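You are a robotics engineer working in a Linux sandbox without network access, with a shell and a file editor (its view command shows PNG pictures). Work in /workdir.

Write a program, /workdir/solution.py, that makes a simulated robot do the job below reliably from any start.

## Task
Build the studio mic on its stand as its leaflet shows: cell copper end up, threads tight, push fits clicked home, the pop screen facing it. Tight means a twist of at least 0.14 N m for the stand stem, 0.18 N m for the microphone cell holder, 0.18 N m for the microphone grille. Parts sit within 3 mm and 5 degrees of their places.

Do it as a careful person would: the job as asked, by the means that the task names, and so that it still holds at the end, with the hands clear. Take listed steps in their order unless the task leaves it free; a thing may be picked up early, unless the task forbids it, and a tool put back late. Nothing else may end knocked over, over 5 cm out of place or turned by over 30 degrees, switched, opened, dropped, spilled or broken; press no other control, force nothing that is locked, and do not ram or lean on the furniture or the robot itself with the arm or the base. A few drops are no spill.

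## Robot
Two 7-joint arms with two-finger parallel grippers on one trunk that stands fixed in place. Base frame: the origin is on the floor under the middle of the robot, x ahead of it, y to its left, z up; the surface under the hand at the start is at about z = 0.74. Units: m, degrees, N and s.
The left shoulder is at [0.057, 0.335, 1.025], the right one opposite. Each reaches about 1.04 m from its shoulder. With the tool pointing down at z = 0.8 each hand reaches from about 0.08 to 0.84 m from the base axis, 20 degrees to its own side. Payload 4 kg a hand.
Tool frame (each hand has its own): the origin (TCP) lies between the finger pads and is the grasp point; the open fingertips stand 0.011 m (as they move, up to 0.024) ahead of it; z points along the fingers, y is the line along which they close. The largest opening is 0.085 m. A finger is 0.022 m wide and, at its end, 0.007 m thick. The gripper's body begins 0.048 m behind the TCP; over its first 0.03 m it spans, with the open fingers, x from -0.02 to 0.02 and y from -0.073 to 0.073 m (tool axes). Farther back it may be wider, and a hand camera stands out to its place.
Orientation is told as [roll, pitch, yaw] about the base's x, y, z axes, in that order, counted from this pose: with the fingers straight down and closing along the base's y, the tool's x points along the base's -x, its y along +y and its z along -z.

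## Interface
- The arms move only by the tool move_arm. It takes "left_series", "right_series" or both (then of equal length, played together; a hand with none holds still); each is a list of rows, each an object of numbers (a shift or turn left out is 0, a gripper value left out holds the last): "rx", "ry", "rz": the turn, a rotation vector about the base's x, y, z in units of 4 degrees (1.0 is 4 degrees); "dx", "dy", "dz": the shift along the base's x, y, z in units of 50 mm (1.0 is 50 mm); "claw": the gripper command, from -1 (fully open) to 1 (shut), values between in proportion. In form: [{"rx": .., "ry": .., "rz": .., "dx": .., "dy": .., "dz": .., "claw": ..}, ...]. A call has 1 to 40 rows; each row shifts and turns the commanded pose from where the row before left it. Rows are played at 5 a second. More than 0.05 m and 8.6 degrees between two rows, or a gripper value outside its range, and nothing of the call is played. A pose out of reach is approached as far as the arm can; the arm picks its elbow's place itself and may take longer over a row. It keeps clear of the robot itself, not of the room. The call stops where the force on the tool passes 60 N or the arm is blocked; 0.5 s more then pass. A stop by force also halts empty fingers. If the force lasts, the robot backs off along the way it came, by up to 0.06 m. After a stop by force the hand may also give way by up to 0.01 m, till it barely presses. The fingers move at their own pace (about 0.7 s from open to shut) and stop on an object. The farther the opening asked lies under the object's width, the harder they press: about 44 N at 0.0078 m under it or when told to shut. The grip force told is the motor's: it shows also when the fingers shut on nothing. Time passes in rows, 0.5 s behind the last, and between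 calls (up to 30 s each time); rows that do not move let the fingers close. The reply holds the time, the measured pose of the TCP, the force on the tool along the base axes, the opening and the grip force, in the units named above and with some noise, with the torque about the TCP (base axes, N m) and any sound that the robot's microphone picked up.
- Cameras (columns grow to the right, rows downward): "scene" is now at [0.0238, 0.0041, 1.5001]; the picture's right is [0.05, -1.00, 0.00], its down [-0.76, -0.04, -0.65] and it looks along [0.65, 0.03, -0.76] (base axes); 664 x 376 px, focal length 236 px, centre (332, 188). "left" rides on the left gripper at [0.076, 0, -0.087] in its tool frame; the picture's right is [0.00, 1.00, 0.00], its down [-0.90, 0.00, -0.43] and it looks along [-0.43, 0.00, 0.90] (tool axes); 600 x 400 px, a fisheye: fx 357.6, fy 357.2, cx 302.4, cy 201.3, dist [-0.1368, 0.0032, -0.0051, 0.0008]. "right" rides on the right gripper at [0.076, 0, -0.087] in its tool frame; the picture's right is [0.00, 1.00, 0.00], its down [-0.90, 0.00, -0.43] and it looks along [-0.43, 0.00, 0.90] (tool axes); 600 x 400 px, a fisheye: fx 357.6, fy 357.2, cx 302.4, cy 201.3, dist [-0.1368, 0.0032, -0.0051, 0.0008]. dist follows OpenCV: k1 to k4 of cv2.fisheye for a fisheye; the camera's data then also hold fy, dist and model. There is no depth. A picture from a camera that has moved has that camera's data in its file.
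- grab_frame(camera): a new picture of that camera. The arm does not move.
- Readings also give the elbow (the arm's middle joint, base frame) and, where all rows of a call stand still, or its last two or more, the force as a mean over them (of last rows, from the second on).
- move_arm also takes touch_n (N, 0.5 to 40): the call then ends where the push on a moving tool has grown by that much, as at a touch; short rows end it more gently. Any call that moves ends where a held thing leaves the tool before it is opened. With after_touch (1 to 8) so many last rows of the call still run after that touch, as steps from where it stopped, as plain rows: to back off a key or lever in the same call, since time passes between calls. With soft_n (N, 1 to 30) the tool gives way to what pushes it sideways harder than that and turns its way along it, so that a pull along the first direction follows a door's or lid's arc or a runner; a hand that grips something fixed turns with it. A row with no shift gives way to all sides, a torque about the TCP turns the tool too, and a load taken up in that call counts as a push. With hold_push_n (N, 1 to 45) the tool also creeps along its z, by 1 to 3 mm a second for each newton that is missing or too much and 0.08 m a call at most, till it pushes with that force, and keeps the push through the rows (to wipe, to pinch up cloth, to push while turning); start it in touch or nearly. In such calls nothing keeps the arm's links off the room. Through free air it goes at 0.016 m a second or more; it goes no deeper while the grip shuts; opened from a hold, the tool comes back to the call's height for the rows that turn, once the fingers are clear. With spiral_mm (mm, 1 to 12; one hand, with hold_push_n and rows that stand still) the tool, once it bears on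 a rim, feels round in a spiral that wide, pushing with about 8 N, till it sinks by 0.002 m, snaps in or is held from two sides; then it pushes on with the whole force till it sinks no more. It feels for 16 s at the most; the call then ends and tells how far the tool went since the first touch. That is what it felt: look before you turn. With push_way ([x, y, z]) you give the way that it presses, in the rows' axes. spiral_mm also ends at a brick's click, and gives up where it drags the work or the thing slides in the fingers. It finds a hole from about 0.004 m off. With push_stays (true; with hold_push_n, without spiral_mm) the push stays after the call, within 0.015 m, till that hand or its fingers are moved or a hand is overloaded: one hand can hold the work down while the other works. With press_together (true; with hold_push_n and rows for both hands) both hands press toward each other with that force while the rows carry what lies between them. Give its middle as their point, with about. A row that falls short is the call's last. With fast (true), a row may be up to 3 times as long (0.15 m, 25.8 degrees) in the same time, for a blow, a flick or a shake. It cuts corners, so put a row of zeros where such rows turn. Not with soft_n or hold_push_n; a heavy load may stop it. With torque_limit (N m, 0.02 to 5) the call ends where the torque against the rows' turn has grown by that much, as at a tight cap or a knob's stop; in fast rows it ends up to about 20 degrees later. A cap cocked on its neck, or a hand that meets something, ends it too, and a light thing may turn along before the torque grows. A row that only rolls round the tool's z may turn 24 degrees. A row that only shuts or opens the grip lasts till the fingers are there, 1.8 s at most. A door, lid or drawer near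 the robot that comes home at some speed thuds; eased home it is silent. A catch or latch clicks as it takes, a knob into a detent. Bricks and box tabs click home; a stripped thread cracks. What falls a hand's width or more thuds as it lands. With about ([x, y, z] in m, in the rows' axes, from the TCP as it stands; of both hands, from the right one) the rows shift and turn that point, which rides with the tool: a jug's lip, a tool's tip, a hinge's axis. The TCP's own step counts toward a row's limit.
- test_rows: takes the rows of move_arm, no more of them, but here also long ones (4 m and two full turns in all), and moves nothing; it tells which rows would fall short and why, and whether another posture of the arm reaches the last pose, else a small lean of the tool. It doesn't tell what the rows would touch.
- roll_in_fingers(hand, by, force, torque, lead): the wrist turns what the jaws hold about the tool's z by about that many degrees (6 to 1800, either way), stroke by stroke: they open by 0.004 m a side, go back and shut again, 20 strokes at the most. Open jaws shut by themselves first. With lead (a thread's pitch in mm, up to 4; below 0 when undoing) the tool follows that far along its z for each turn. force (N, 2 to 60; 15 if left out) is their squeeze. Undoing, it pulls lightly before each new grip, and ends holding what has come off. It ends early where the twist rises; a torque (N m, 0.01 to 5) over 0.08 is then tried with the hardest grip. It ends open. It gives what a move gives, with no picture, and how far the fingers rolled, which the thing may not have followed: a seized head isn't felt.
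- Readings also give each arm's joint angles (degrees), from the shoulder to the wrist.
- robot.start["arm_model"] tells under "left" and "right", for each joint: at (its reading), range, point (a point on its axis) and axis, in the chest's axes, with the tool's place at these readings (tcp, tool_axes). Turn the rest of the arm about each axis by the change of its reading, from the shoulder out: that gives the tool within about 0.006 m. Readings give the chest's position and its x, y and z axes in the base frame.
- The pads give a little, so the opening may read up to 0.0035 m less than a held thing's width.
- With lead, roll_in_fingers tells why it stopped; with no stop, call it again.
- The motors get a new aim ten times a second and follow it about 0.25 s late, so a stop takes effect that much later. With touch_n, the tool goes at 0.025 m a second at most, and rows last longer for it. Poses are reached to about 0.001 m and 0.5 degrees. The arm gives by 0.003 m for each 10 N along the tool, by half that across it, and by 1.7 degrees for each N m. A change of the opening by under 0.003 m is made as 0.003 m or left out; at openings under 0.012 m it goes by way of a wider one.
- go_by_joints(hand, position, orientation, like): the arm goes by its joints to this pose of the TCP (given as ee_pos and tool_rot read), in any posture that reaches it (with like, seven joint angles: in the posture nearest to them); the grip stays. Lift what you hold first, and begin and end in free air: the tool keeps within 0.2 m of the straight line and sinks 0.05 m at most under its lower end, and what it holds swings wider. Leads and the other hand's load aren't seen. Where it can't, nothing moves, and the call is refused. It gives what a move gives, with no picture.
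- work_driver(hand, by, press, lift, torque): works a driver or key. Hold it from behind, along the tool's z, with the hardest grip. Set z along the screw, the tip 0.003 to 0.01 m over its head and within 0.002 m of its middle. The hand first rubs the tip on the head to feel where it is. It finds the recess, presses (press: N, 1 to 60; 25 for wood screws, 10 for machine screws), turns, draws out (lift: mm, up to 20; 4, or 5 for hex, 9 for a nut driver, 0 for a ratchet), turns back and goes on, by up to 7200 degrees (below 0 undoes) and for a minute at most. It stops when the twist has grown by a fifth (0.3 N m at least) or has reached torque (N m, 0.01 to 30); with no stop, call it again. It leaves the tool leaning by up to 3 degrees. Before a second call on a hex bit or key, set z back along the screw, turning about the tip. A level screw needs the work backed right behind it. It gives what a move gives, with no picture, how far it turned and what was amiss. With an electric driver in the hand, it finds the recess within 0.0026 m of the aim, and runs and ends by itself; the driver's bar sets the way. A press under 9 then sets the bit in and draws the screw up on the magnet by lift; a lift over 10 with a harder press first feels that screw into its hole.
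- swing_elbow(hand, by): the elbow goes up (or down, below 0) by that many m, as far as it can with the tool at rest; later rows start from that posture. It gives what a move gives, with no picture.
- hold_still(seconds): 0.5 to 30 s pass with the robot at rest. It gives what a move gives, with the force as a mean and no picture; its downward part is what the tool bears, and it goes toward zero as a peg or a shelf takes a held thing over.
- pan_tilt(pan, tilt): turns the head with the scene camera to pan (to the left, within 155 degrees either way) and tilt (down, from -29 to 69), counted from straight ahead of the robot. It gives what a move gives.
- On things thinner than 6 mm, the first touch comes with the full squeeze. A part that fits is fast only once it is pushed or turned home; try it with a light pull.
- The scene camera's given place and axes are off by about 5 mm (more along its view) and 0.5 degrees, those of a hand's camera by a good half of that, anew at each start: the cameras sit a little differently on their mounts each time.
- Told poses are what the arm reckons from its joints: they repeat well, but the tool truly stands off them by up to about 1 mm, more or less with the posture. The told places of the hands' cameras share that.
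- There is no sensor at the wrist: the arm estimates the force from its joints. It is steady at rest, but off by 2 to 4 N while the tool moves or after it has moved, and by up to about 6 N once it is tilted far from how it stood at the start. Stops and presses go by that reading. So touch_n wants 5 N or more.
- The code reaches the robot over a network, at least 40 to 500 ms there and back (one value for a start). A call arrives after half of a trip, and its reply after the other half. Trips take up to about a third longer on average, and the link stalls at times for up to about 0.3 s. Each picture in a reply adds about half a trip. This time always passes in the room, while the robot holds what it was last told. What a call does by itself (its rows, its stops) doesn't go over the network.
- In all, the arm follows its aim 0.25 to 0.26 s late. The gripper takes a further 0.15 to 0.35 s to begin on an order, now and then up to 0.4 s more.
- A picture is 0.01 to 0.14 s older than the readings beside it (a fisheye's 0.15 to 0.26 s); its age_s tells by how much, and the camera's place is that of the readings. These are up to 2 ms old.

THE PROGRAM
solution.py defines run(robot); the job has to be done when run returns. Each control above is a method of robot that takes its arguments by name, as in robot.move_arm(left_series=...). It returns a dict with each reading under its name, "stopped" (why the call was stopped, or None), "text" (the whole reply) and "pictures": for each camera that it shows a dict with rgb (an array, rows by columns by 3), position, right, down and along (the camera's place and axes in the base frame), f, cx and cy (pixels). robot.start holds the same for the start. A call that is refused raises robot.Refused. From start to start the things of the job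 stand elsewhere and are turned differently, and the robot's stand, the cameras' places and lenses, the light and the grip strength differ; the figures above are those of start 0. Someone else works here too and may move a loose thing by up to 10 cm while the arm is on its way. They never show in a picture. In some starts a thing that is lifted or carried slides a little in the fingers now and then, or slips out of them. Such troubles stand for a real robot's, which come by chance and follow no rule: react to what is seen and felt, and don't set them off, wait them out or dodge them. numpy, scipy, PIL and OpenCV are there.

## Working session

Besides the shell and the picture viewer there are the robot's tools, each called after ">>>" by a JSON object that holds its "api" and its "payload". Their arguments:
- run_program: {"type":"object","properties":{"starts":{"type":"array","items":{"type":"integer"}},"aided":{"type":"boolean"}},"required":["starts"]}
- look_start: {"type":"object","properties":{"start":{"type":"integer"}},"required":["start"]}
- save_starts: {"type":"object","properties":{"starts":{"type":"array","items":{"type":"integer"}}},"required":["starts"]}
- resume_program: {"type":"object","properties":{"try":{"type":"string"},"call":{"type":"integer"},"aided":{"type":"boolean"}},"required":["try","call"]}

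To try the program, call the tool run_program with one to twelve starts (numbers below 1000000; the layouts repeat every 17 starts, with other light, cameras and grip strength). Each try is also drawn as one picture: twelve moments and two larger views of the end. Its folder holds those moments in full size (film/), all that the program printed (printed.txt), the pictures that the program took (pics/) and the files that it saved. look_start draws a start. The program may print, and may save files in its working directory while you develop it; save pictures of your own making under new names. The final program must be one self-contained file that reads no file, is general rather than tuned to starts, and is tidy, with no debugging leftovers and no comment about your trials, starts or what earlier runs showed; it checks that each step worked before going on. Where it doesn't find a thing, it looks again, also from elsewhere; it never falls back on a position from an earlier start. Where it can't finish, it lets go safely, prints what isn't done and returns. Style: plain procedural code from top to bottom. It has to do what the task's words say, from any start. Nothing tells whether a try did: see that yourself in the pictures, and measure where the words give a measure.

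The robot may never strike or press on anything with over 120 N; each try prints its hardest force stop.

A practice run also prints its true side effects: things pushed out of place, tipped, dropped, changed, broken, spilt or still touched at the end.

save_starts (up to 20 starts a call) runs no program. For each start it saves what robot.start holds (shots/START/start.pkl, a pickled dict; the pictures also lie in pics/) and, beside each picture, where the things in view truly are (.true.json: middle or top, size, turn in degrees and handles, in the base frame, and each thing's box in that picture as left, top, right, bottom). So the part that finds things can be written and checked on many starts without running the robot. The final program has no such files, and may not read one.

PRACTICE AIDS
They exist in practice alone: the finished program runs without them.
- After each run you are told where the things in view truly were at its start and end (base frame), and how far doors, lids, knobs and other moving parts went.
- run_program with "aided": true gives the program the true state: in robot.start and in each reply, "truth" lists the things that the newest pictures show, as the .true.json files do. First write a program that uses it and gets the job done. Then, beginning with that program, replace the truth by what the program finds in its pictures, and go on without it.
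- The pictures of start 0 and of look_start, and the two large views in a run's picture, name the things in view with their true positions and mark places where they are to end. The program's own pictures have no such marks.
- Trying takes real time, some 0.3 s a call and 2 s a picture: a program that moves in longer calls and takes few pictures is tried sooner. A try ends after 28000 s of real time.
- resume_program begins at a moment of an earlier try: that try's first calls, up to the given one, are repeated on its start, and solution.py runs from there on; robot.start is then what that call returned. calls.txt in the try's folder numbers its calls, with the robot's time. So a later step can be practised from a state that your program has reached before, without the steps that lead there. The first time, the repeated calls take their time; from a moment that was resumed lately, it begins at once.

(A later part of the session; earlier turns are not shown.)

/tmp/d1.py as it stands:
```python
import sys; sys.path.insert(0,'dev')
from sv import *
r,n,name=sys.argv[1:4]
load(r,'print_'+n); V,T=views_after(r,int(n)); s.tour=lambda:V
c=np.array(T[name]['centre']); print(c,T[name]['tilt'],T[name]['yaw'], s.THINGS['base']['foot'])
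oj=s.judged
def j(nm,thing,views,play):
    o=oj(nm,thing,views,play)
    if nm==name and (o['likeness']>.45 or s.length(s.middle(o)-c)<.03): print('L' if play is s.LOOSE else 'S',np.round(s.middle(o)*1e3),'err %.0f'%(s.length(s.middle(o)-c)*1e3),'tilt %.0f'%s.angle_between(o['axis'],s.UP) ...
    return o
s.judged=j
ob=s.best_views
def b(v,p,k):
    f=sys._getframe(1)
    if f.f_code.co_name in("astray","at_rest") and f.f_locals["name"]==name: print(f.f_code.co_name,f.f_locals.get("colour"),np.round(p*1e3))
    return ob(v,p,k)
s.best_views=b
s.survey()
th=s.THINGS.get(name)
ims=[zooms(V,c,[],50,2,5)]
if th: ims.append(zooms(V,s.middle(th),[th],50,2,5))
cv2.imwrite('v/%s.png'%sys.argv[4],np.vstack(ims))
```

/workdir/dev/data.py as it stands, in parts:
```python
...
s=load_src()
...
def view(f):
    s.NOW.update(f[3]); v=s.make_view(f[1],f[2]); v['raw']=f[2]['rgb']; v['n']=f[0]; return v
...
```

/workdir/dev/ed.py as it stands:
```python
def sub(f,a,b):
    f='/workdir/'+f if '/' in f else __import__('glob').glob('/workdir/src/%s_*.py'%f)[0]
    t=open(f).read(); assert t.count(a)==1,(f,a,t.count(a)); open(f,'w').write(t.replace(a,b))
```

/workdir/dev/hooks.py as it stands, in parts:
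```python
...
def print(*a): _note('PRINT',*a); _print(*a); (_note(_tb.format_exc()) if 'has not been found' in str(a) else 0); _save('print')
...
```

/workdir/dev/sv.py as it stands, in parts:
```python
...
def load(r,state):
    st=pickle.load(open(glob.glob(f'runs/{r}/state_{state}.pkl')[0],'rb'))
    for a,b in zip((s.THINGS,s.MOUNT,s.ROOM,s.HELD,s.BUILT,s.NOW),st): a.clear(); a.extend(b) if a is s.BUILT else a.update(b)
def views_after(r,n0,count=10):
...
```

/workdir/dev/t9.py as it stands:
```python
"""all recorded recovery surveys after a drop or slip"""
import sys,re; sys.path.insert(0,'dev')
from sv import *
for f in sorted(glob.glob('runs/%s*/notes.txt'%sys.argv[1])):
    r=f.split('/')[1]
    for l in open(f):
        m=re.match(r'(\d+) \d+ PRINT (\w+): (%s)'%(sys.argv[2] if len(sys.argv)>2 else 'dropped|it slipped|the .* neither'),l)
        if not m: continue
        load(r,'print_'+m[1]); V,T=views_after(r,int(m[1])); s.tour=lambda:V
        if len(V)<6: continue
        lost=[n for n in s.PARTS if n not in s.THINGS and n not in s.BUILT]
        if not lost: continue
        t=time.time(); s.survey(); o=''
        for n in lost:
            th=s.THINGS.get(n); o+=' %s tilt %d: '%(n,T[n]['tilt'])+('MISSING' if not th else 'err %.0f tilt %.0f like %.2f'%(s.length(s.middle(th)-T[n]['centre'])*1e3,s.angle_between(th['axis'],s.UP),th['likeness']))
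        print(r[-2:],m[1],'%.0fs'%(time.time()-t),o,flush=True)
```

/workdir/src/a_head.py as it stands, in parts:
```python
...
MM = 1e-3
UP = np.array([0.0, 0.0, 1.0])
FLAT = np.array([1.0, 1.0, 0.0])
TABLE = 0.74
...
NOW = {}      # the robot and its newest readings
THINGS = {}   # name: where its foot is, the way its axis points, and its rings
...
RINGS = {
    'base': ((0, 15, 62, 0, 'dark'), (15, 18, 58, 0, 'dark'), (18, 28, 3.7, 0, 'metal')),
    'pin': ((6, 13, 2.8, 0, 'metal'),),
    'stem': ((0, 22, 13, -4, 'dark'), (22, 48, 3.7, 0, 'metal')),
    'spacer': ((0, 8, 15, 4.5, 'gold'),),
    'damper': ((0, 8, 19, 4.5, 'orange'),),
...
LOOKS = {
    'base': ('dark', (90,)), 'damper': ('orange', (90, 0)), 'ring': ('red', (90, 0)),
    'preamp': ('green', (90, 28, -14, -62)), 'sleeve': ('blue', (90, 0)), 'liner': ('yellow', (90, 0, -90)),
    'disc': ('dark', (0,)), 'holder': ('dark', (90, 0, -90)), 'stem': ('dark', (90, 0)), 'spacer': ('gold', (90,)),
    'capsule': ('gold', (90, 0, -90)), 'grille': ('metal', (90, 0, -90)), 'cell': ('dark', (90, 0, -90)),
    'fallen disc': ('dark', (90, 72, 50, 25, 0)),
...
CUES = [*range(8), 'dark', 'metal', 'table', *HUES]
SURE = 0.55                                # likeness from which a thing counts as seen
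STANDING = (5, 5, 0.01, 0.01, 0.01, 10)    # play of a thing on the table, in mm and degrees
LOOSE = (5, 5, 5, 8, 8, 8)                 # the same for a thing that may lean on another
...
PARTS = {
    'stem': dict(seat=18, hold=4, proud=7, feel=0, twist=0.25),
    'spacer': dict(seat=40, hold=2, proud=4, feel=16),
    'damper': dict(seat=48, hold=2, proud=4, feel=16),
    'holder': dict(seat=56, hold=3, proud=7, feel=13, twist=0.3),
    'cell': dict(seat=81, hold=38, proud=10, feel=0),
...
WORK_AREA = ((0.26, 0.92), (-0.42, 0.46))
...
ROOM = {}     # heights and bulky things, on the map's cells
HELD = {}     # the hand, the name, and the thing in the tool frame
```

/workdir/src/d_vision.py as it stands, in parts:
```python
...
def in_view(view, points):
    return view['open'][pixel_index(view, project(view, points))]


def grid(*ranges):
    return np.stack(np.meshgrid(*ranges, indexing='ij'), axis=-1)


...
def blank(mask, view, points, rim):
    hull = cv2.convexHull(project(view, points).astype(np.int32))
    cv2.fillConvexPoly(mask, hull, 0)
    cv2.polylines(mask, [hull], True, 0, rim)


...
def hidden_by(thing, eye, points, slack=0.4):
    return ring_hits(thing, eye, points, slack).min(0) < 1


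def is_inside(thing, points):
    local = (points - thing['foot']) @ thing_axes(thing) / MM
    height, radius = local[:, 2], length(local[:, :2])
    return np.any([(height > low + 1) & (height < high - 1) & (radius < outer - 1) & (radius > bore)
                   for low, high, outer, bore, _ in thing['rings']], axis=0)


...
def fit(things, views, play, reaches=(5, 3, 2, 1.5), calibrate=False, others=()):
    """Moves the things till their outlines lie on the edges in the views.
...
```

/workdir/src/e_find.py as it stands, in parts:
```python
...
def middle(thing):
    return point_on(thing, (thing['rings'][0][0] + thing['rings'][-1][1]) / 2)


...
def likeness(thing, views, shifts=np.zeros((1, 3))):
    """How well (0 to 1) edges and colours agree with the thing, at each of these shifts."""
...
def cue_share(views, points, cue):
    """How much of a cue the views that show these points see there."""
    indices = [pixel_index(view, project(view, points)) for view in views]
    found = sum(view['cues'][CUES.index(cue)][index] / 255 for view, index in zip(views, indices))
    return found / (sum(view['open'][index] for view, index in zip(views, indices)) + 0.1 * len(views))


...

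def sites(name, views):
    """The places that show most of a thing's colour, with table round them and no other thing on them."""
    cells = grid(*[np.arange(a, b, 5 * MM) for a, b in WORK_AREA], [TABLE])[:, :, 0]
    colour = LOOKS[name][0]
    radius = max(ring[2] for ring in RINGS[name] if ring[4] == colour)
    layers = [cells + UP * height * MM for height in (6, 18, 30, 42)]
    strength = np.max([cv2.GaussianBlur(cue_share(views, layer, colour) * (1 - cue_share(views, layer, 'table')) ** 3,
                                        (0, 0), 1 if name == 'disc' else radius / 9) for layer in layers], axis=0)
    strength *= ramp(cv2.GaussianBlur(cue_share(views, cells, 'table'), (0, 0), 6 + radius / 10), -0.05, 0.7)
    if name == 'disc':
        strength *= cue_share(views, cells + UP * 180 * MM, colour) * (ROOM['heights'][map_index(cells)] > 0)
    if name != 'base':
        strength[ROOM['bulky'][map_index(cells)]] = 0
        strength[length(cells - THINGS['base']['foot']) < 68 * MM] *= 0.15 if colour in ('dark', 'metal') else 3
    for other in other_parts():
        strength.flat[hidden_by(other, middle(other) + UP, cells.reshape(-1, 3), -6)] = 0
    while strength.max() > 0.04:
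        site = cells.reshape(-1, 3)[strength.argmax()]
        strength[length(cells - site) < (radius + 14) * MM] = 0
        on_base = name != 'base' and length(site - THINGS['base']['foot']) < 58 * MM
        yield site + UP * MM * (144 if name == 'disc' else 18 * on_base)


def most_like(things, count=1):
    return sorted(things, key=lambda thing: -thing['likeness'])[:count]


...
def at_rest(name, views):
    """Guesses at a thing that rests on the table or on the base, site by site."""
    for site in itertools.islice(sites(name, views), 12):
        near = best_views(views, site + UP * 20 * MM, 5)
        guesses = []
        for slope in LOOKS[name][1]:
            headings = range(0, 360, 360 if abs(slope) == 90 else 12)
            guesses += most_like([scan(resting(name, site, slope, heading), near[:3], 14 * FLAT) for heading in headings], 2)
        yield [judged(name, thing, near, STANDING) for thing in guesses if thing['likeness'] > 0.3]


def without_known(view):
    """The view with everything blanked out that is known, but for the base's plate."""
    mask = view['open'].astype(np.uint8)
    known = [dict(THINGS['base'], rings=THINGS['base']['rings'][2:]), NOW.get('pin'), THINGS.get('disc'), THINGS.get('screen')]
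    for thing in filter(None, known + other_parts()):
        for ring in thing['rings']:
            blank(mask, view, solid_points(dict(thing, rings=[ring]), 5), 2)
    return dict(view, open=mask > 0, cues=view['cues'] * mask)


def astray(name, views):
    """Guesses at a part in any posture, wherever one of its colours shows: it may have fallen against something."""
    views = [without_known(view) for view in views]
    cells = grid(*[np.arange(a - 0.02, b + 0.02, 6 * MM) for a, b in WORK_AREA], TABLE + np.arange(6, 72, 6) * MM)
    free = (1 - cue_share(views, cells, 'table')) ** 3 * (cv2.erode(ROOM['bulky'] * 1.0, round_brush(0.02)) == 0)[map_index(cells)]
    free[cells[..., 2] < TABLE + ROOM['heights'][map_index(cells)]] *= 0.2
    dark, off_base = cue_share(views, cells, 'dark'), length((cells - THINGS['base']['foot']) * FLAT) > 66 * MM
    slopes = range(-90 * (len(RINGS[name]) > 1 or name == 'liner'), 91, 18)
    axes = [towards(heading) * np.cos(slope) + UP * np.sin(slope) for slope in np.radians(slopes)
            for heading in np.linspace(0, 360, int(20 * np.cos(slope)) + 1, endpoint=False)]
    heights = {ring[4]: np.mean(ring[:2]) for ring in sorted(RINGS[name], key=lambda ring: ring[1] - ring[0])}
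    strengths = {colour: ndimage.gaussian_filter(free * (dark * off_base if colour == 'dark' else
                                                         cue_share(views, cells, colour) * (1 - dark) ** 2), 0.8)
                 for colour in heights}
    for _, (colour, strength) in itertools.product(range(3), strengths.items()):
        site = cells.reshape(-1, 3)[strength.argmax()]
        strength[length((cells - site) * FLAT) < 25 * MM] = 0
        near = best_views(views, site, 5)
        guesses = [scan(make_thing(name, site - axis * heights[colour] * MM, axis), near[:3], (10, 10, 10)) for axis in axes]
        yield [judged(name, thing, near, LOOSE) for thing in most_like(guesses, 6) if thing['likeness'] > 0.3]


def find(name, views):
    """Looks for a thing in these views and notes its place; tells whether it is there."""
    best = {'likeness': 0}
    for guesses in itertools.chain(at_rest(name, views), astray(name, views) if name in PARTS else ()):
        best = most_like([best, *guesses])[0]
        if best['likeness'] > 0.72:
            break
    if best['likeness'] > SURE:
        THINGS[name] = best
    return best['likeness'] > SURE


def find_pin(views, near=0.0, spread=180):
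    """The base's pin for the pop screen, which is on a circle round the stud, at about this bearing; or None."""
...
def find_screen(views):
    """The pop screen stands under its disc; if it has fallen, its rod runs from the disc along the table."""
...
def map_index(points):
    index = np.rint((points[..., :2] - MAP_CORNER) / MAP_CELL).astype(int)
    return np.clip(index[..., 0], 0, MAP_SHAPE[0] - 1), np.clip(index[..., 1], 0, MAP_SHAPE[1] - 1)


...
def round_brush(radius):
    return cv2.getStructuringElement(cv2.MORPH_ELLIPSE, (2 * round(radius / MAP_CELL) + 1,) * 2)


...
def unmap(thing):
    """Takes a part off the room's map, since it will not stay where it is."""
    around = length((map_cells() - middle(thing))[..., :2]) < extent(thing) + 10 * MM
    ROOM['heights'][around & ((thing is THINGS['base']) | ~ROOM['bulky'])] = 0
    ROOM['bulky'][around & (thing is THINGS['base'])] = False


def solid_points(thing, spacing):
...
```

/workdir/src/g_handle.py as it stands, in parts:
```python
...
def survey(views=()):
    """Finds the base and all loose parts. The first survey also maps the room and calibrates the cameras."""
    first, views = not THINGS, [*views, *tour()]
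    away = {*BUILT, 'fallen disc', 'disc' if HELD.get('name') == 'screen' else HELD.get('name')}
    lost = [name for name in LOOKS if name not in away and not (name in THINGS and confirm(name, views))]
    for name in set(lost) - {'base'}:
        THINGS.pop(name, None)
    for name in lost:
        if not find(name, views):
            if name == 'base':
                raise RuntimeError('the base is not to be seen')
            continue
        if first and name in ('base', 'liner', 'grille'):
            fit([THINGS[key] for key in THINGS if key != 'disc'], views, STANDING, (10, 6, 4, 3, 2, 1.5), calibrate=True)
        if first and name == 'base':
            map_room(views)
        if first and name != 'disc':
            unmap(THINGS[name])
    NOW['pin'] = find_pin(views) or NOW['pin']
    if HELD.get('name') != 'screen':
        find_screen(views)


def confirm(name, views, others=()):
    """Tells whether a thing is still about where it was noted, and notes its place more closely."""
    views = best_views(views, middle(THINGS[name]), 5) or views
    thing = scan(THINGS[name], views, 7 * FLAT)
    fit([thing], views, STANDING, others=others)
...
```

```bash
cd /workdir && cat > /tmp/d2.py <<'E'
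import sys; sys.path.insert(0,'dev')
from sv import *
for r,n,name in (('051_start68','772','cell'),('051_start79','154','stem'),('051_start79','318','cell')):
    load(r,'print_'+n); V,T=views_after(r,int(n))
    c=np.array(T[name]['centre']); W=[s.without_known(v) for v in V]
    P=np.array([[c[0],c[1],.74+h*1e-3] for h in range(0,72,6)])
    print(r,s.ROOM['heights'][s.map_index(c)],s.ROOM['bulky'][s.map_index(c)])
    for cue in ('table','dark','copper','orange','metal'): print(cue,s.cue_share(W,P,cue))
E
python3 /tmp/d2.py
```

```text
051_start68 0.0 False
table [0.02 0.05 0.11 0.   0.   0.   0.   0.   0.   0.   0.15 0.5 ]
dark [0.63 0.6  0.57 0.2  0.   0.   0.   0.   0.03 0.06 0.   0.  ]
copper [0.   0.   0.   0.23 0.4  0.58 0.09 0.   0.   0.   0.   0.  ]
orange [0.   0.   0.   0.   0.24 0.35 0.2  0.   0.   0.   0.   0.  ]
metal [0.32 0.35 0.36 0.2  0.2  0.2  0.6  0.77 0.76 0.8  0.63 0.38]
051_start79 0.0 False
table [0. 0. 0. 0. 0. 0. 0. 0. 0. 0. 0. 0.]
dark [0.85 0.82 0.81 0.83 0.85 0.76 0.6  0.13 0.1  0.02 0.02 0.02]
copper [0. 0. 0. 0. 0. 0. 0. 0. 0. 0. 0. 0.]
orange [0. 0. 0. 0. 0. 0. 0. 0. 0. 0. 0. 0.]
metal [0.3  0.23 0.24 0.27 0.35 0.59 0.79 0.8  0.8  0.84 0.87 0.86]
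051_start79 0.0 False
table [0.  0.  0.  0.  0.  0.  0.  0.  0.  0.  0.2 0. ]
dark [0.39 0.6  0.6  0.4  0.   0.   0.   0.   0.   0.   0.   0.  ]
copper [0.   0.   0.   0.11 0.24 0.5  0.26 0.02 0.   0.   0.   0.  ]
orange [0.   0.   0.   0.   0.17 0.43 0.31 0.   0.   0.   0.   0.  ]
metal [0.25 0.26 0.25 0.2  0.2  0.2  0.19 0.51 0.79 0.79 0.62 0.74]
```

```bash
cd /workdir && PYTHONPATH=dev python3 - <<'E'
from ed import sub
sub('e','''    free = (1 - cue_share(views, cells, 'table')) ** 3 * (cv2.erode(ROOM['bulky'] * 1.0, round_brush(0.02)) == 0)[map_index(cells)]
    free[cells[..., 2] < TABLE + ROOM['heights'][map_index(cells)]] *= 0.2
''','''    free = covered(views, cells)
    free[cv2.dilate(ROOM['heights'], round_brush(5 * MM))[map_index(cells)] > 0] *= 0.1
''')
sub('e','''def other_parts():''','''def covered(views, cells):
    """For upright columns of cells: how surely a thing is there, which hides the table behind and under it."""
    hiding = (1 - cue_share(views, cells, 'table')) ** 3
    return np.minimum(hiding, ndimage.maximum_filter(hiding[..., :1], 3))


def other_parts():''')
sub('e','''    cells = grid(*[np.arange(a, b, 5 * MM) for a, b in WORK_AREA], [TABLE])[:, :, 0]
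    colour = LOOKS[name][0]
    radius = max(ring[2] for ring in RINGS[name] if ring[4] == colour)
    layers = [cells + UP * height * MM for height in (6, 18, 30, 42)]
    strength = np.max([cv2.GaussianBlur(cue_share(views, layer, colour) * (1 - cue_share(views, layer, 'table')) ** 3,
                                        (0, 0), 1 if name == 'disc' else radius / 9) for layer in layers], axis=0)
''','''    columns = grid(*[np.arange(a, b, 5 * MM) for a, b in WORK_AREA], TABLE + np.array([6, 18, 30, 42]) * MM)
    cells, colour = columns[:, :, 0] * FLAT + UP * TABLE, LOOKS[name][0]
    radius = max(ring[2] for ring in RINGS[name] if ring[4] == colour)
    strength = cue_share(views, columns, colour) * covered(views, columns)
    strength = cv2.GaussianBlur(strength, (0, 0), 1 if name == 'disc' else radius / 9).max(2)
''')
sub('a',"'holder': ('dark', (90, 0, -90))","'holder': ('dark', (90, 0, -14, -90))")
E
cat > /tmp/go4.sh <<'E'
cd /workdir
(python3 /tmp/d1.py 051_start68 772 cell b1 > /tmp/o1; python3 /tmp/d1.py 051_start79 318 cell b3 > /tmp/o3) & (python3 /tmp/d1.py 051_start79 154 stem b2 > /tmp/o2; python3 /tmp/d1.py 051_start73 179 stem b4 > /tmp/o4); wait; for i in 1 2 3 4; do cat /tmp/o$i | sed 's/at_rest None/R/; s/\. */ /g' | tr -s ' ' | tr '\n' ';'; echo; echo; done
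E
sh /tmp/go4.sh
```

```text
[0 6 0 21 0 77] 0 -22 0 [0 55 0 08 0 74];R [830 20 760 ];R [830 -55 760 ];R [835 -80 760 ];R [595 205 760 ];S [596 207 765 ] err 1 tilt 0 0 62 0 64 raw 0 64 5;R [770 310 760 ];S [774 309 764 ] err 206 tilt 180 0 49 0 48 raw 0 48 3;R [795 315 760 ];S [777 310 764 ] err 209 tilt 180 0 33 0 46 raw 0 46 2;R [830 100 760 ];R [800 340 760 ];R [700 -55 760 ];R [830 -30 760 ];R [830 45 760 ];R [ 590 -420 760 ];astray metal [240 370 746 ];L [237 388 763 ] err 403 tilt 144 0 52 0 50 raw 0 50 2;astray copper [240 136 746 ];astray dark [240 256 806 ];L [243 252 802 ] err 358 tilt 128 0 44 0 47 raw 0 47 4;astray metal [240 442 776 ];astray copper [240 166 746 ];astray dark [240 178 806 ];astray metal [240 472 758 ];astray copper [594 208 770 ];L [593 210 765 ] err 5 tilt 11 0 66 0 67 raw 0 67 4;L [596 207 765 ] err 1 tilt 1 0 63 0 68 raw 0 68 4;L [583 220 764 ] err 19 tilt 50 0 59 0 00 raw 0 55 4;L [588 217 761 ] err 14 tilt 36 0 58 0 00 raw 0 54 4;L [586 215 761 ] err 15 tilt 38 0 53 0 00 raw 0 54 4;L [584 223 766 ] err 21 tilt 56 0 51 0 00 raw 0 47 4;astray dark [ 240 -176 806 ];

[0 56 0 0 78] 0 -54 0 [ 0 61 -0 01 0 74];R [ 775 -140 760 ];R [775 -55 760 ];R [700 205 760 ];R [540 -25 760 ];S [554 -14 764 ] err 27 tilt 0 0 42 0 42 raw 0 42 5;R [590 -75 760 ];R [645 -65 760 ];R [ 775 -110 760 ];R [540 10 760 ];S [555 2 764 ] err 20 tilt 0 0 43 0 41 raw 0 41 5;S [565 6 753 ] err 29 tilt 90 0 50 0 00 raw 0 37 5;R [665 -45 760 ];R [560 -60 760 ];R [655 40 760 ];R [605 60 760 ];astray dark [ 918 -344 806 ];L [ 920 -324 800 ] err 483 tilt 108 0 67 0 62 raw 0 62 2;L [ 927 -325 791 ] err 488 tilt 93 0 66 0 62 raw 0 62 2;L [ 921 -324 799 ] err 484 tilt 96 0 66 0 64 raw 0 64 2;L [ 915 -338 805 ] err 490 tilt 68 0 66 0 57 raw 0 57 2;L [ 936 -336 809 ] err 503 tilt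 37 0 65 0 59 raw 0 59 2;L [ 929 -328 795 ] err 492 tilt 133 0 65 0 66 raw 0 66 2;astray metal [774 58 794 ];astray dark [924 298 794 ];L [929 320 787 ] err 482 tilt 73 0 60 0 57 raw 0 57 2;L [940 307 804 ] err 483 tilt 35 0 58 0 56 raw 0 56 2;L [918 311 803 ] err 469 tilt 79 0 57 0 56 raw 0 56 2;L [924 313 798 ] err 474 tilt 88 0 56 0 56 raw 0 56 2;L [919 305 804 ] err 465 tilt 57 0 56 0 52 raw 0 52 2;L [908 305 811 ] err 458 tilt 62 0 56 0 53 raw 0 53 2;astray metal [774 4 806 ];astray dark [ 774 -110 806 ];astray metal [ 936 -230 806 ];

[0 76 0 18 0 77] 0 -91 0 [ 0 61 -0 01 0 74];R [705 210 760 ];R [775 -60 760 ];R [ 775 -140 760 ];R [ 775 -115 760 ];R [690 195 760 ];R [685 220 760 ];R [755 185 760 ];S [756 185 765 ] err 2 tilt 0 0 59 0 61 raw 0 61 5;S [753 189 747 ] err 19 tilt 90 0 30 0 26 raw 0 26 5;R [685 130 760 ];R [775 -35 760 ];R [720 225 760 ];R [540 5 760 ];R [535 125 760 ];astray metal [756 190 806 ];L [756 186 765 ] err 2 tilt 1 0 53 0 66 raw 0 66 4;L [757 183 779 ] err 14 tilt 12 0 47 0 49 raw 0 49 4;L [753 184 780 ] err 16 tilt 10 0 41 0 47 raw 0 47 4;L [763 182 766 ] err 6 tilt 19 0 40 0 44 raw 0 44 4;L [763 192 781 ] err 19 tilt 22 0 36 0 33 raw 0 33 4;astray copper [750 184 776 ];L [756 186 765 ] err 2 tilt 1 0 64 0 66 raw 0 66 5;L [757 181 765 ] err 3 tilt 10 0 46 0 54 raw 0 54 5;L [763 182 765 ] err 7 tilt 19 0 45 0 42 raw 0 42 5;L [755 185 765 ] err 2 tilt 1 0 44 0 66 raw 0 66 5;L [755 186 765 ] err 2 tilt 1 0 41 0 66 raw 0 66 5;L [763 191 765 ] err 10 tilt 22 0 40 0 41 raw 0 41 5;astray dark [342 460 806 ];astray metal [936 274 794 ];astray copper [726 88 806 ];astray dark [756 184 746 ];L [756 186 765 ] err 2 tilt 1 0 62 0 66 raw 0 66 5;L [756 185 765 ] err 2 tilt 0 0 45 0 66 raw 0 66 5;L [755 185 765 ] err 2 tilt 1 0 43 0 65 raw 0 65 5;L [763 183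 765 ] err 6 tilt 19 0 42 0 42 raw 0 42 5;L [755 186 765 ] err 3 tilt 2 0 41 0 66 raw 0 66 5;L [755 190 765 ] err 6 tilt 11 0 40 0 52 raw 0 52 5;astray metal [774 52 800 ];astray copper [384 16 746 ];astray dark [ 936 -338 806 ];L [ 929 -329 817 ] err 543 tilt 55 0 45 0 45 raw 0 45 3;

[0 59 0 04 0 79] 0 11 0 [0 59 0 04 0 74];R [775 -90 760 ];R [690 210 760 ];R [ 775 -170 760 ];R [585 330 760 ];S [581 317 764 ] err 284 tilt 0 0 46 0 47 raw 0 47 2;S [598 321 753 ] err 288 tilt 90 0 55 0 56 raw 0 56 2;S [599 324 753 ] err 291 tilt 90 0 55 0 53 raw 0 53 2;R [575 -30 760 ];R [640 -15 760 ];R [570 100 760 ];R [ 780 -200 760 ];R [535 70 760 ];R [615 -30 760 ];R [635 90 760 ];R [660 20 760 ];astray dark [ 924 -344 806 ];L [ 921 -326 801 ] err 487 tilt 103 0 65 0 61 raw 0 61 2;L [ 913 -325 806 ] err 481 tilt 95 0 62 0 59 raw 0 59 2;L [ 917 -325 804 ] err 484 tilt 109 0 62 0 60 raw 0 60 2;L [ 937 -325 790 ] err 497 tilt 115 0 61 0 57 raw 0 57 2;L [ 908 -324 808 ] err 478 tilt 80 0 60 0 58 raw 0 58 2;L [ 908 -324 808 ] err 478 tilt 86 0 60 0 59 raw 0 59 2;astray metal [ 936 -260 806 ];astray dark [600 328 746 ];astray metal [360 466 806 ];L [354 453 809 ] err 482 tilt 142 0 61 0 60 raw 0 60 1;L [343 451 810 ] err 486 tilt 149 0 60 0 63 raw 0 63 1;L [360 466 789 ] err 490 tilt 41 0 60 0 58 raw 0 58 1;L [358 466 789 ] err 492 tilt 40 0 59 0 59 raw 0 59 1;L [338 457 802 ] err 493 tilt 93 0 58 0 59 raw 0 59 1;L [358 458 803 ] err 485 tilt 88 0 58 0 55 raw 0 55 1;astray dark [348 478 764 ];astray metal [900 232 770 ];
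```

```bash
cd /workdir && PYTHONPATH=dev python3 - <<'E'
from ed import sub
sub('e','''    views = [without_known(view) for view in views]
    cells = grid(*[np.arange(a - 0.02, b + 0.02, 6 * MM) for a, b in WORK_AREA], TABLE + np.arange(6, 72, 6) * MM)
    free = covered(views, cells)
''','''    cells = grid(*[np.arange(a, b, 6 * MM) for a, b in WORK_AREA], TABLE + np.arange(6, 72, 6) * MM)
    free = covered(views, cells) * (cv2.dilate(ROOM['bulky'] * 1.0, round_brush(5 * MM)) == 0)[map_index(cells)]
''')
sub('e','''    best = {'likeness': 0}
    for guesses in itertools''','''    best, views = {'likeness': 0}, views if name == 'base' else [without_known(view) for view in views]
    for guesses in itertools''')
sub('e','''    for other in other_parts():
        strength.flat[hidden_by(other, middle(other) + UP, cells.reshape(-1, 3), -6)] = 0
''','')
sub('e','''def judged(name, thing, views, play):
    """The thing fitted to the views, with its likeness; none where it would lie inside of something else."""
    fit([thing], views, play)
    points = solid_points(thing, 4)
    inside = name in PARTS and (ROOM['bulky'][map_index(points)].mean() > 0.15 + 0.4 * (play is LOOSE)
                                or points[:, 2].min() < TABLE - 4 * MM
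                                or np.mean([np.any([is_inside(other, points) for other in [THINGS['base'], *other_parts()]], 0)]) > 0.3)
    return dict(thing, likeness=0 if inside else likeness(thing, views)[0])
''','''def can_lie(part):
    """Tells whether a part is about at the height of the table or the base, and not inside of something else."""
    points = solid_points(part, 4)
    inside = np.any([is_inside(other, points) for other in [THINGS['base'], *other_parts()]], axis=0)
    return -4 * MM < points[:, 2].min() - TABLE < 32 * MM and max(inside.mean(), ROOM['bulky'][map_index(points)].mean()) < 0.3


def judged(name, thing, views, play):
    """The thing fitted to the views, with its likeness."""
    fit([thing], views, play)
    return dict(thing, likeness=likeness(thing, views)[0] * (name not in PARTS or can_lie(thing)))
''')
E
sh /tmp/go4.sh | sed 's/R \[[^]]*\];//g'
```

```text
[0 6 0 21 0 77] 0 -22 0 [0 55 0 08 0 74];S [596 207 765 ] err 1 tilt 0 0 61 0 67 raw 0 67 4;S [581 220 747 ] err 27 tilt 90 0 40 0 00 raw 0 39 4;S [586 223 747 ] err 27 tilt 90 0 36 0 00 raw 0 39 4;astray metal [596 210 788 ];L [593 210 762 ] err 6 tilt 12 0 72 0 73 raw 0 73 2;L [596 207 763 ] err 2 tilt 1 0 65 0 65 raw 0 65 2;L [588 215 762 ] err 12 tilt 30 0 61 0 00 raw 0 65 2;L [581 220 767 ] err 21 tilt 51 0 58 0 00 raw 0 57 2;L [587 214 762 ] err 12 tilt 30 0 53 0 00 raw 0 63 2;L [594 209 763 ] err 4 tilt 8 0 52 0 73 raw 0 73 2;

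[0 56 0 0 78] 0 -54 0 [ 0 61 -0 01 0 74];S [553 -15 764 ] err 28 tilt 0 0 43 0 39 raw 0 39 5;S [562 -3 753 ] err 30 tilt 90 0 47 0 00 raw 0 38 5;S [563 16 764 ] err 22 tilt 0 0 48 0 00 raw 0 48 5;S [572 5 753 ] err 30 tilt 90 0 54 0 00 raw 0 47 5;astray dark [908 282 806 ];astray metal [914 264 746 ];astray dark [ 914 -342 806 ];astray metal [566 6 800 ];L [564 4 782 ] err 2 tilt 1 0 70 0 70 raw 0 70 5;L [565 12 789 ] err 11 tilt 19 0 58 0 48 raw 0 48 5;L [575 5 802 ] err 22 tilt 148 0 57 0 00 raw 0 49 5;L [564 4 782 ] err 2 tilt 1 0 57 0 71 raw 0 71 5;L [567 17 802 ] err 24 tilt 39 0 57 0 00 raw 0 41 5;L [564 5 782 ] err 2 tilt 5 0 56 0 66 raw 0 66 5;astray dark [368 456 794 ];astray metal [ 776 -360 800 ];

[0 76 0 18 0 77] 0 -91 0 [ 0 61 -0 01 0 74];S [756 185 765 ] err 2 tilt 0 0 67 0 65 raw 0 65 5;S [737 192 747 ] err 28 tilt 90 0 35 0 34 raw 0 34 5;astray metal [758 186 788 ];L [756 186 765 ] err 2 tilt 1 0 61 0 66 raw 0 66 5;L [763 182 765 ] err 6 tilt 19 0 47 0 42 raw 0 42 5;L [758 181 765 ] err 3 tilt 10 0 47 0 54 raw 0 54 5;L [755 185 765 ] err 2 tilt 1 0 46 0 66 raw 0 66 5;L [755 186 765 ] err 2 tilt 1 0 41 0 66 raw 0 66 5;L [755 186 764 ] err 3 tilt 3 0 40 0 66 raw 0 66 5;astray copper [752 186 770 ];L [756 186 765 ] err 2 tilt 1 0 64 0 66 raw 0 66 5;L [762 183 765 ] err 6 tilt 17 0 47 0 43 raw 0 43 5;L [757 181 765 ] err 3 tilt 10 0 47 0 54 raw 0 54 5;L [755 185 765 ] err 2 tilt 1 0 41 0 65 raw 0 65 5;L [755 190 765 ] err 7 tilt 12 0 40 0 49 raw 0 49 5;L [755 185 765 ] err 2 tilt 2 0 40 0 66 raw 0 66 5;astray dark [758 186 746 ];L [756 186 765 ] err 2 tilt 1 0 62 0 66 raw 0 66 5;L [763 182 765 ] err 7 tilt 19 0 44 0 42 raw 0 42 5;L [756 185 765 ] err 2 tilt 1 0 44 0 63 raw 0 63 5;L [755 185 765 ] err 2 tilt 1 0 43 0 66 raw 0 66 5;L [755 186 765 ] err 2 tilt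 1 0 41 0 66 raw 0 66 5;L [763 191 765 ] err 9 tilt 21 0 39 0 42 raw 0 42 5;astray metal [914 264 764 ];astray copper [722 84 794 ];L [730 82 772 ] err 106 tilt 22 0 54 0 48 raw 0 48 4;L [732 78 772 ] err 109 tilt 21 0 50 0 45 raw 0 45 4;astray dark [914 294 806 ];astray metal [ 776 -360 806 ];astray copper [674 162 806 ];astray dark [ 914 -342 806 ];

[0 59 0 04 0 79] 0 11 0 [0 59 0 04 0 74];astray dark [596 330 746 ];astray metal [ 914 -258 758 ];astray dark [908 258 806 ];astray metal [896 228 776 ];astray dark [770 -90 806 ];astray metal [ 776 -366 794 ];
```

```bash
cd /workdir && PYTHONPATH=dev python3 - <<'E'
from ed import sub
sub('e',"if in_view(view, around).mean() > 0.6]","if in_view(view.get('whole', view), around).mean() > 0.6]")
sub('e',"return dict(view, open=mask > 0, cues=view['cues'] * mask)","return dict(view, open=mask > 0, cues=view['cues'] * mask, whole=view)")
sub('e','''    fit([thing], views, play)
    return dict(thing, likeness=likeness(thing, views)[0] * (name not in PARTS or can_lie(thing)))
''','''    fit([thing], views, play)
    if play is LOOSE and abs(thing['axis'][2]) > 0.98:
        return judged(name, dict(thing, axis=UP * np.sign(thing['axis'][2])), views, STANDING)
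    trust = (0.92 if play is LOOSE else 1) * (name not in PARTS or can_lie(thing))
    return dict(thing, likeness=trust * likeness(thing, views)[0])
''')
E
sed -i "s/^for r,n,name in .*/for r,n,name in (('051_start73','179','stem'),):/" /tmp/d2.py; python3 /tmp/d2.py; (python3 dev/t9.py 051_start[67][38] > /tmp/o1 &  python3 dev/t9.py 051_start[78][92] > /tmp/o2; wait); cat /tmp/o1 /tmp/o2
```

```text
051_start73 0.0 False
table [0. 0. 0. 0. 0. 0. 0. 0. 0. 0. 0. 0.]
dark [0.89 0.83 0.5  0.   0.   0.   0.82 0.37 0.12 0.12 0.09 0.01]
copper [0. 0. 0. 0. 0. 0. 0. 0. 0. 0. 0. 0.]
orange [0. 0. 0. 0. 0. 0. 0. 0. 0. 0. 0. 0.]
metal [0.2  0.13 0.   0.   0.   0.   0.66 0.88 0.89 0.89 0.89 0.89]
68 128 15s  stem tilt 0: MISSING
68 230 2s  spacer tilt 1: err 108 tilt 0 like 0.87
68 419 2s  damper tilt 0: err 1 tilt 0 like 0.87
68 560 3s  holder tilt 104: err 1 tilt 104 like 0.80
68 626 3s  holder tilt 104: err 1 tilt 104 like 0.74
68 772 19s  cell tilt 0: err 2 tilt 0 like 0.68
68 820 22s  cell tilt 0: err 1 tilt 0 like 0.70
68 876 21s  cell tilt 0: err 1 tilt 0 like 0.70
68 927 22s  cell tilt 0: err 1 tilt 0 like 0.69
68 983 20s  cell tilt 0: err 1 tilt 0 like 0.69
68 1040 20s  cell tilt 0: err 1 tilt 0 like 0.68
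73 179 17s  stem tilt 0: MISSING
79 154 14s  stem tilt 0: err 1 tilt 0 like 0.71
79 207 14s  stem tilt 0: err 2 tilt 0 like 0.73
79 261 35s  stem tilt 0: err 2 tilt 0 like 0.73
79 318 36s  stem tilt 0: MISSING cell tilt 0: err 187 tilt 90 like 0.69
79 374 13s  stem tilt 0: err 1 tilt 0 like 0.72
82 169 2s  stem tilt 0: err 0 tilt 0 like 0.93
82 240 3s  stem tilt 0: err 0 tilt 0 like 0.89
82 349 2s  spacer tilt 0: err 1 tilt 0 like 0.85
82 447 2s  damper tilt 0: err 1 tilt 0 like 0.91
82 578 3s  holder tilt 104: err 1 tilt 104 like 0.81
82 754 23s  cell tilt 58: err 1 tilt 58 like 0.66
82 803 25s  cell tilt 58: err 1 tilt 59 like 0.66
82 857 22s  cell tilt 58: err 1 tilt 59 like 0.68
82 911 21s  cell tilt 58: err 1 tilt 58 like 0.66
82 968 19s  cell tilt 58: err 1 tilt 58 like 0.70
```

```bash
cd /workdir && sed -i 's/f.f_locals.get("colour"),np.round(p\*1e3))/f.f_locals.get("colour"),np.round(p*1e3),s.ROOM["heights"][s.map_index(p)],(("%.3f %.3f"%(f.f_locals["strength"].max(),f.f_locals["strength"][s.length((f.f_locals["cells"]-c)[...,:2])<.01].max())) if "free" in f.f_locals else ""))/' /tmp/d1.py; (python3 /tmp/d1.py 051_start79 318 stem b2 > /tmp/o2 & python3 /tmp/d1.py 051_start73 179 stem b4 > /tmp/o4; wait); grep -v at_rest /tmp/o2 /tmp/o4 -h; cat > /tmp/d3.py <<'E'
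import sys; sys.path.insert(0,'dev')
from sv import *
L=[]
for r,n in (('051_start79','318'),('051_start73','179')):
    load(r,'print_'+n); h=s.ROOM['heights']; im=np.dstack([np.clip(h*1000,0,255),(h>0)*100,s.ROOM['bulky']*150]).astype(np.uint8)
    i=s.map_index(s.THINGS['base']['foot']); cv2.circle(im,(int(i[1]),int(i[0])),25,(255,255,255),1); L.append(im[::-1,::-1])
cv2.imwrite('v/a.png',np.hstack(L))
E
python3 /tmp/d3.py
```

```text
[0.56 0.   0.78] 0 -54.0 [ 0.61 -0.01  0.74]
S [555.   9. 764.] err 21 tilt 0 0.43 0.40 raw 0.40 5
S [567.   3. 753.] err 29 tilt 90 0.53 0.00 raw 0.45 5
S [562.   7. 753.] err 29 tilt 90 0.51 0.00 raw 0.42 5
S [554. -11. 764.] err 25 tilt 0 0.41 0.46 raw 0.46 5
astray dark [758. 186. 746.] 0.0 0.257 0.000
astray metal [758. 186. 788.] 0.0 0.415 0.333
astray dark [914. 294. 806.] 0.0 0.252 0.000
L [913. 303. 792.] err 460 tilt 146 0.56 0.50 raw 0.54 2
astray metal [914. 264. 764.] 0.0 0.363 0.333
astray dark [ 914. -342.  806.] 0.0 0.163 0.000
astray metal [ 776. -360.  806.] 0.0 0.333 0.333
[0.59 0.04 0.79] 0 11.0 [0.59 0.04 0.74]
S [589. 326. 753.] err 293 tilt 90 0.52 0.50 raw 0.50 2
S [605. 335. 753.] err 303 tilt 90 0.48 0.46 raw 0.46 2
astray dark [596. 330. 746.] 0.0 0.104 0.000
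astray metal [ 914. -258.  758.] 0.0 0.397 0.304
astray dark [908. 258. 806.] 0.0 0.096 0.000
astray metal [896. 228. 776.] 0.0 0.353 0.304
astray dark [770. -90. 806.] 0.0 0.090 0.000
astray metal [ 776. -366.  794.] 0.0 0.304 0.304
```

View /workdir/v/a.png

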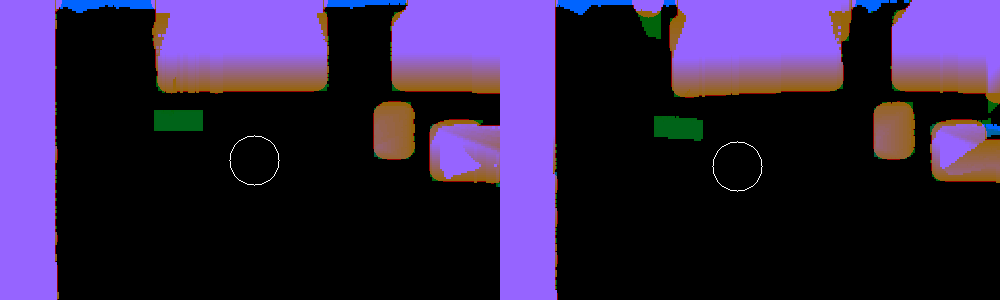

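```bash
cd /workdir && PYTHONPATH=dev python3 - <<'E'
from ed import sub
sub('e','''    free = covered(views, cells) * (cv2.dilate(ROOM['bulky'] * 1.0, round_brush(5 * MM)) == 0)[map_index(cells)]
    free[cv2.dilate(ROOM['heights'], round_brush(5 * MM))[map_index(cells)] > 0] *= 0.1
''','''    free = covered(views, cells) * ~ROOM['bulky'][map_index(cells)]
    for gap in (5 * MM, 30 * MM):
        free[cv2.dilate(ROOM['heights'], round_brush(gap))[map_index(cells)] > 0] *= 0.3
''')
sub('e',"itertools.product(range(3), strengths.items())","itertools.product(range(4), strengths.items())")
E
(python3 dev/t9.py 051_start[67][38] > /tmp/o1 &  python3 dev/t9.py 051_start[78][92] > /tmp/o2; wait); cat /tmp/o1 /tmp/o2 | grep -E 'stem|MISS'; (cd dev; python3 t4.py 0 > /tmp/o1 & python3 t4.py 1 > /tmp/o2; wait); cat /tmp/o1 /tmp/o2
```

```text
68 128 9s  stem tilt 0: err 1 tilt 0 like 0.77
73 179 10s  stem tilt 0: err 1 tilt 0 like 0.82
79 154 14s  stem tilt 0: err 1 tilt 0 like 0.71
79 207 9s  stem tilt 0: err 2 tilt 0 like 0.73
79 261 30s  stem tilt 0: err 2 tilt 0 like 0.73
79 318 33s  stem tilt 0: err 1 tilt 0 like 0.73 cell tilt 0: err 187 tilt 90 like 0.69
79 374 10s  stem tilt 0: err 1 tilt 0 like 0.72
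82 169 3s  stem tilt 0: err 0 tilt 0 like 0.93
82 240 3s  stem tilt 0: err 0 tilt 0 like 0.89
Still running in the background as job /tmp/bash_jobs.1000/d7a4dcf69fbf (pid 9766).
```

```bash
cd /workdir && tail -n +10 /tmp/bash_jobs.1000/d7a4dcf69fbf/stdout; python3 /tmp/d1.py 051_start79 318 cell a | grep -E '^[SL]' | head
```

```text
34 bas 76 dam 88 rin 84 pre 67 ERR322 POST sle 67 lin 89 z0.9227 a0.8 dis 79 hol 75 ste 85 spa 82 cap 81 grille MISSING cel 68 pin 0.65 -0.5 45.7 97s
36 bas 71 dam 86 rin 82 pre 72 ERR505 POST sle 81 lin 86 z0.9226 a5.6 dis 73 ERR5 hol 78 ste 86 spa 89 cap 75 grille MISSING cel 68 pin 0.68 0.3 45.4 77s
38 bas 69 dam 84 rin 79 pre 74 ERR188 POST sle 83 lin 92 z0.9213 a1.3 dis 86 hol 81 ste 83 spa 85 cap 78 grille MISSING cel 67 pin 0.65 0.3 46.5 84s
40 bas 70 dam 91 rin 82 pre 70 sle 84 lin 91 z0.9218 a0.8 dis 73 hol 77 ste 84 spa 81 cap 79 gri 84 cel 69 pin 0.69 -0.7 46.6 70s
42 bas 65 dam 87 rin 80 pre 68 sle 84 lin 86 z0.9211 a0.9 dis 90 hol 77 ste 81 spa 80 cap 77 gri 80 cel 71 pin 0.73 0.1 46.1 71s
48 bas 74 dam 90 rin 83 pre 70 sle 87 lin 92 z0.9215 a1.0 dis 87 hol 74 ste 82 spa 84 cap 77 gri 81 cel 71 pin 0.68 0.9 46.0 67s
35 bas 79 dam 88 rin 81 pre 74 sle 87 lin 93 z0.9205 a0.6 dis 88 hol 71 ste 79 spa 82 cap 72 gri 78 cel 68 pin 0.63 -0.5 46.2 77s
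37 bas 82 dam 90 rin 82 pre 72 ERR501 POST sle 91 lin 91 z0.9219 a0.2 dis 85 hol 77 ste 84 spa 87 cap 73 gri 81 cel 70 pin 0.64 0.5 46.5 88s
39 bas 74 dam 82 rin 86 pre 74 ERR407 POST sle 84 lin 91 z0.9222 a5.7 dis 66 ERR8 hol 77 ste 81 spa 87 cap 74 gri 79 POST cel 63 pin 0.71 0.1 46.3 64s
41 bas 69 dam 88 rin 78 pre 74 sle 84 lin 92 z0.9213 a0.5 dis 88 hol 76 ste 85 spa 83 cap 83 gri 80 cel 69 pin 0.71 0.1 46.7 42s
45 bas 72 dam 89 rin 82 pre 71 sle 87 lin 90 z0.9219 a0.2 dis 91 hol 78 ste 82 spa 85 cap 75 gri 82 cel 69 pin 0.68 -0.5 45.9 70s
49 bas 66 dam 90 rin 79 pre 66 sle 86 lin 91 z0.9219 a1.1 dis 87 hol 76 ste 87 spa 80 cap 73 gri 82 cel 81 ERR23 pin 0.68 0.0 46.0 49s
S [756. 185. 765.] err 2 tilt 0 0.67 0.65 raw 0.65 5
S [737. 192. 747.] err 28 tilt 90 0.35 0.34 raw 0.34 5
S [580. 140. 747.] err 183 tilt 90 0.54 0.55 raw 0.55 5
S [577. 140. 747.] err 187 tilt 90 0.52 0.69 raw 0.69 5
S [551. 133. 747.] err 213 tilt 90 0.40 0.47 raw 0.47 5
S [554. 135. 747.] err 209 tilt 90 0.38 0.47 raw 0.47 5
S [586. 120. 747.] err 184 tilt 90 0.40 0.55 raw 0.55 5
S [583. 121. 747.] err 186 tilt 90 0.40 0.53 raw 0.53 5
S [557. 132. 747.] err 208 tilt 90 0.45 0.53 raw 0.53 5
S [557. 133. 747.] err 208 tilt 90 0.45 0.46 raw 0.46 5
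```

```bash
cd /workdir && PYTHONPATH=dev python3 - <<'E'
from ed import sub
sub('e',"if in_view(view.get('whole', view), around).mean() > 0.6]","if in_view(view, around).mean() > 0.6]")
t=open('src/e_find.py').read()
a=t.index('def without_known(view):'); b=t.index('def astray(')
t=t[:a]+t[b:]
t=t.replace('''def sites(name, views):''','''def without_known(view):
    """The view with everything blanked out that is known, but for the base's plate."""
    mask = view['open'].astype(np.uint8)
    for name, thing in THINGS.items():
        for ring in thing['rings'][2 * (name == 'base'):]:
            blank(mask, view, solid_points(dict(thing, rings=[ring]), 5), 2)
    return dict(view, open=mask > 0, cues=view['cues'] * mask)


def sites(name, views):''')
open('src/e_find.py','w').write(t)
sub('e','''    """The places that show most of a thing's colour, with table round them and no other thing on them."""''','''    """The places that show most of a thing's colour, with table round them."""''')
sub('e',"itertools.islice(sites(name, views), 12)","itertools.islice(sites(name, [without_known(view) for view in views]), 12)")
sub('e','''    free = covered(views, cells) * ~ROOM['bulky'][map_index(cells)]
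''','''    rest = [without_known(view) for view in views]
    free = covered(rest, cells) * ~ROOM['bulky'][map_index(cells)]
''')
sub('e',"dark, off_base = cue_share(views, cells, 'dark')","dark, off_base = cue_share(rest, cells, 'dark')")
sub('e',"cue_share(views, cells, colour) * (1 - dark) ** 2","cue_share(rest, cells, colour) * (1 - dark) ** 2")
sub('e','''def other_parts():
    return [THINGS[name] for name in PARTS if name in THINGS and name != 'screen']


''','')
sub('e',"for other in [THINGS['base'], *other_parts()]], axis=0)","for other in THINGS.values()], axis=0)")
sub('e','''def find(name, views):
    """Looks for a thing in these views and notes its place; tells whether it is there."""
    best, views = {'likeness': 0}, views if name == 'base' else [without_known(view) for view in views]
    for guesses in itertools.chain(at_rest(name, views), astray(name, views) if name in PARTS else ()):
        best = most_like([best, *guesses])[0]
        if best['likeness'] > 0.72:
            break
    if best['likeness'] > SURE:
        THINGS[name] = best
    return best['likeness'] > SURE
''','''def find(name, views, thorough=False):
    """Looks for a thing in these views and notes its place; tells whether it is there.

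    A part that is not plain to see is left to the thorough search, for which the others should be known.
    """
    best, needed = {'likeness': 0}, SURE if thorough or name not in PARTS else PLAIN
    for guesses in itertools.chain(at_rest(name, views), astray(name, views) if thorough else ()):
        best = most_like([best, *guesses])[0]
        if best['likeness'] > 0.72:
            break
    if best['likeness'] > needed:
        THINGS[name] = best
    return best['likeness'] > needed
''')
sub('a',"SURE = 0.55                                # likeness from which a thing counts as seen","SURE, PLAIN = 0.55, 0.62                   # likeness from which a thing counts as seen, and as plain to see")
sub('g','''        if first and name != 'disc':
            unmap(THINGS[name])
    NOW['pin'] = find_pin(views) or NOW['pin']
    if HELD.get('name') != 'screen':
        find_screen(views)
''','''        if first and name != 'disc':
            unmap(THINGS[name])
    NOW['pin'] = find_pin(views) or NOW['pin']
    if HELD.get('name') != 'screen':
        find_screen(views)
    for name in lost:
        if name in PARTS.keys() - THINGS.keys():
            find(name, views, thorough=True)
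        if name in PARTS.keys() & THINGS.keys() - ROOM['unmapped']:
            unmap(THINGS[name])
''')
E
grep -n "unmap" src/*.py
```

```text
src/e_find.py:262:def unmap(thing):
src/g_handle.py:42:            unmap(THINGS[name])
src/g_handle.py:49:        if name in PARTS.keys() & THINGS.keys() - ROOM['unmapped']:
src/g_handle.py:50:            unmap(THINGS[name])
```

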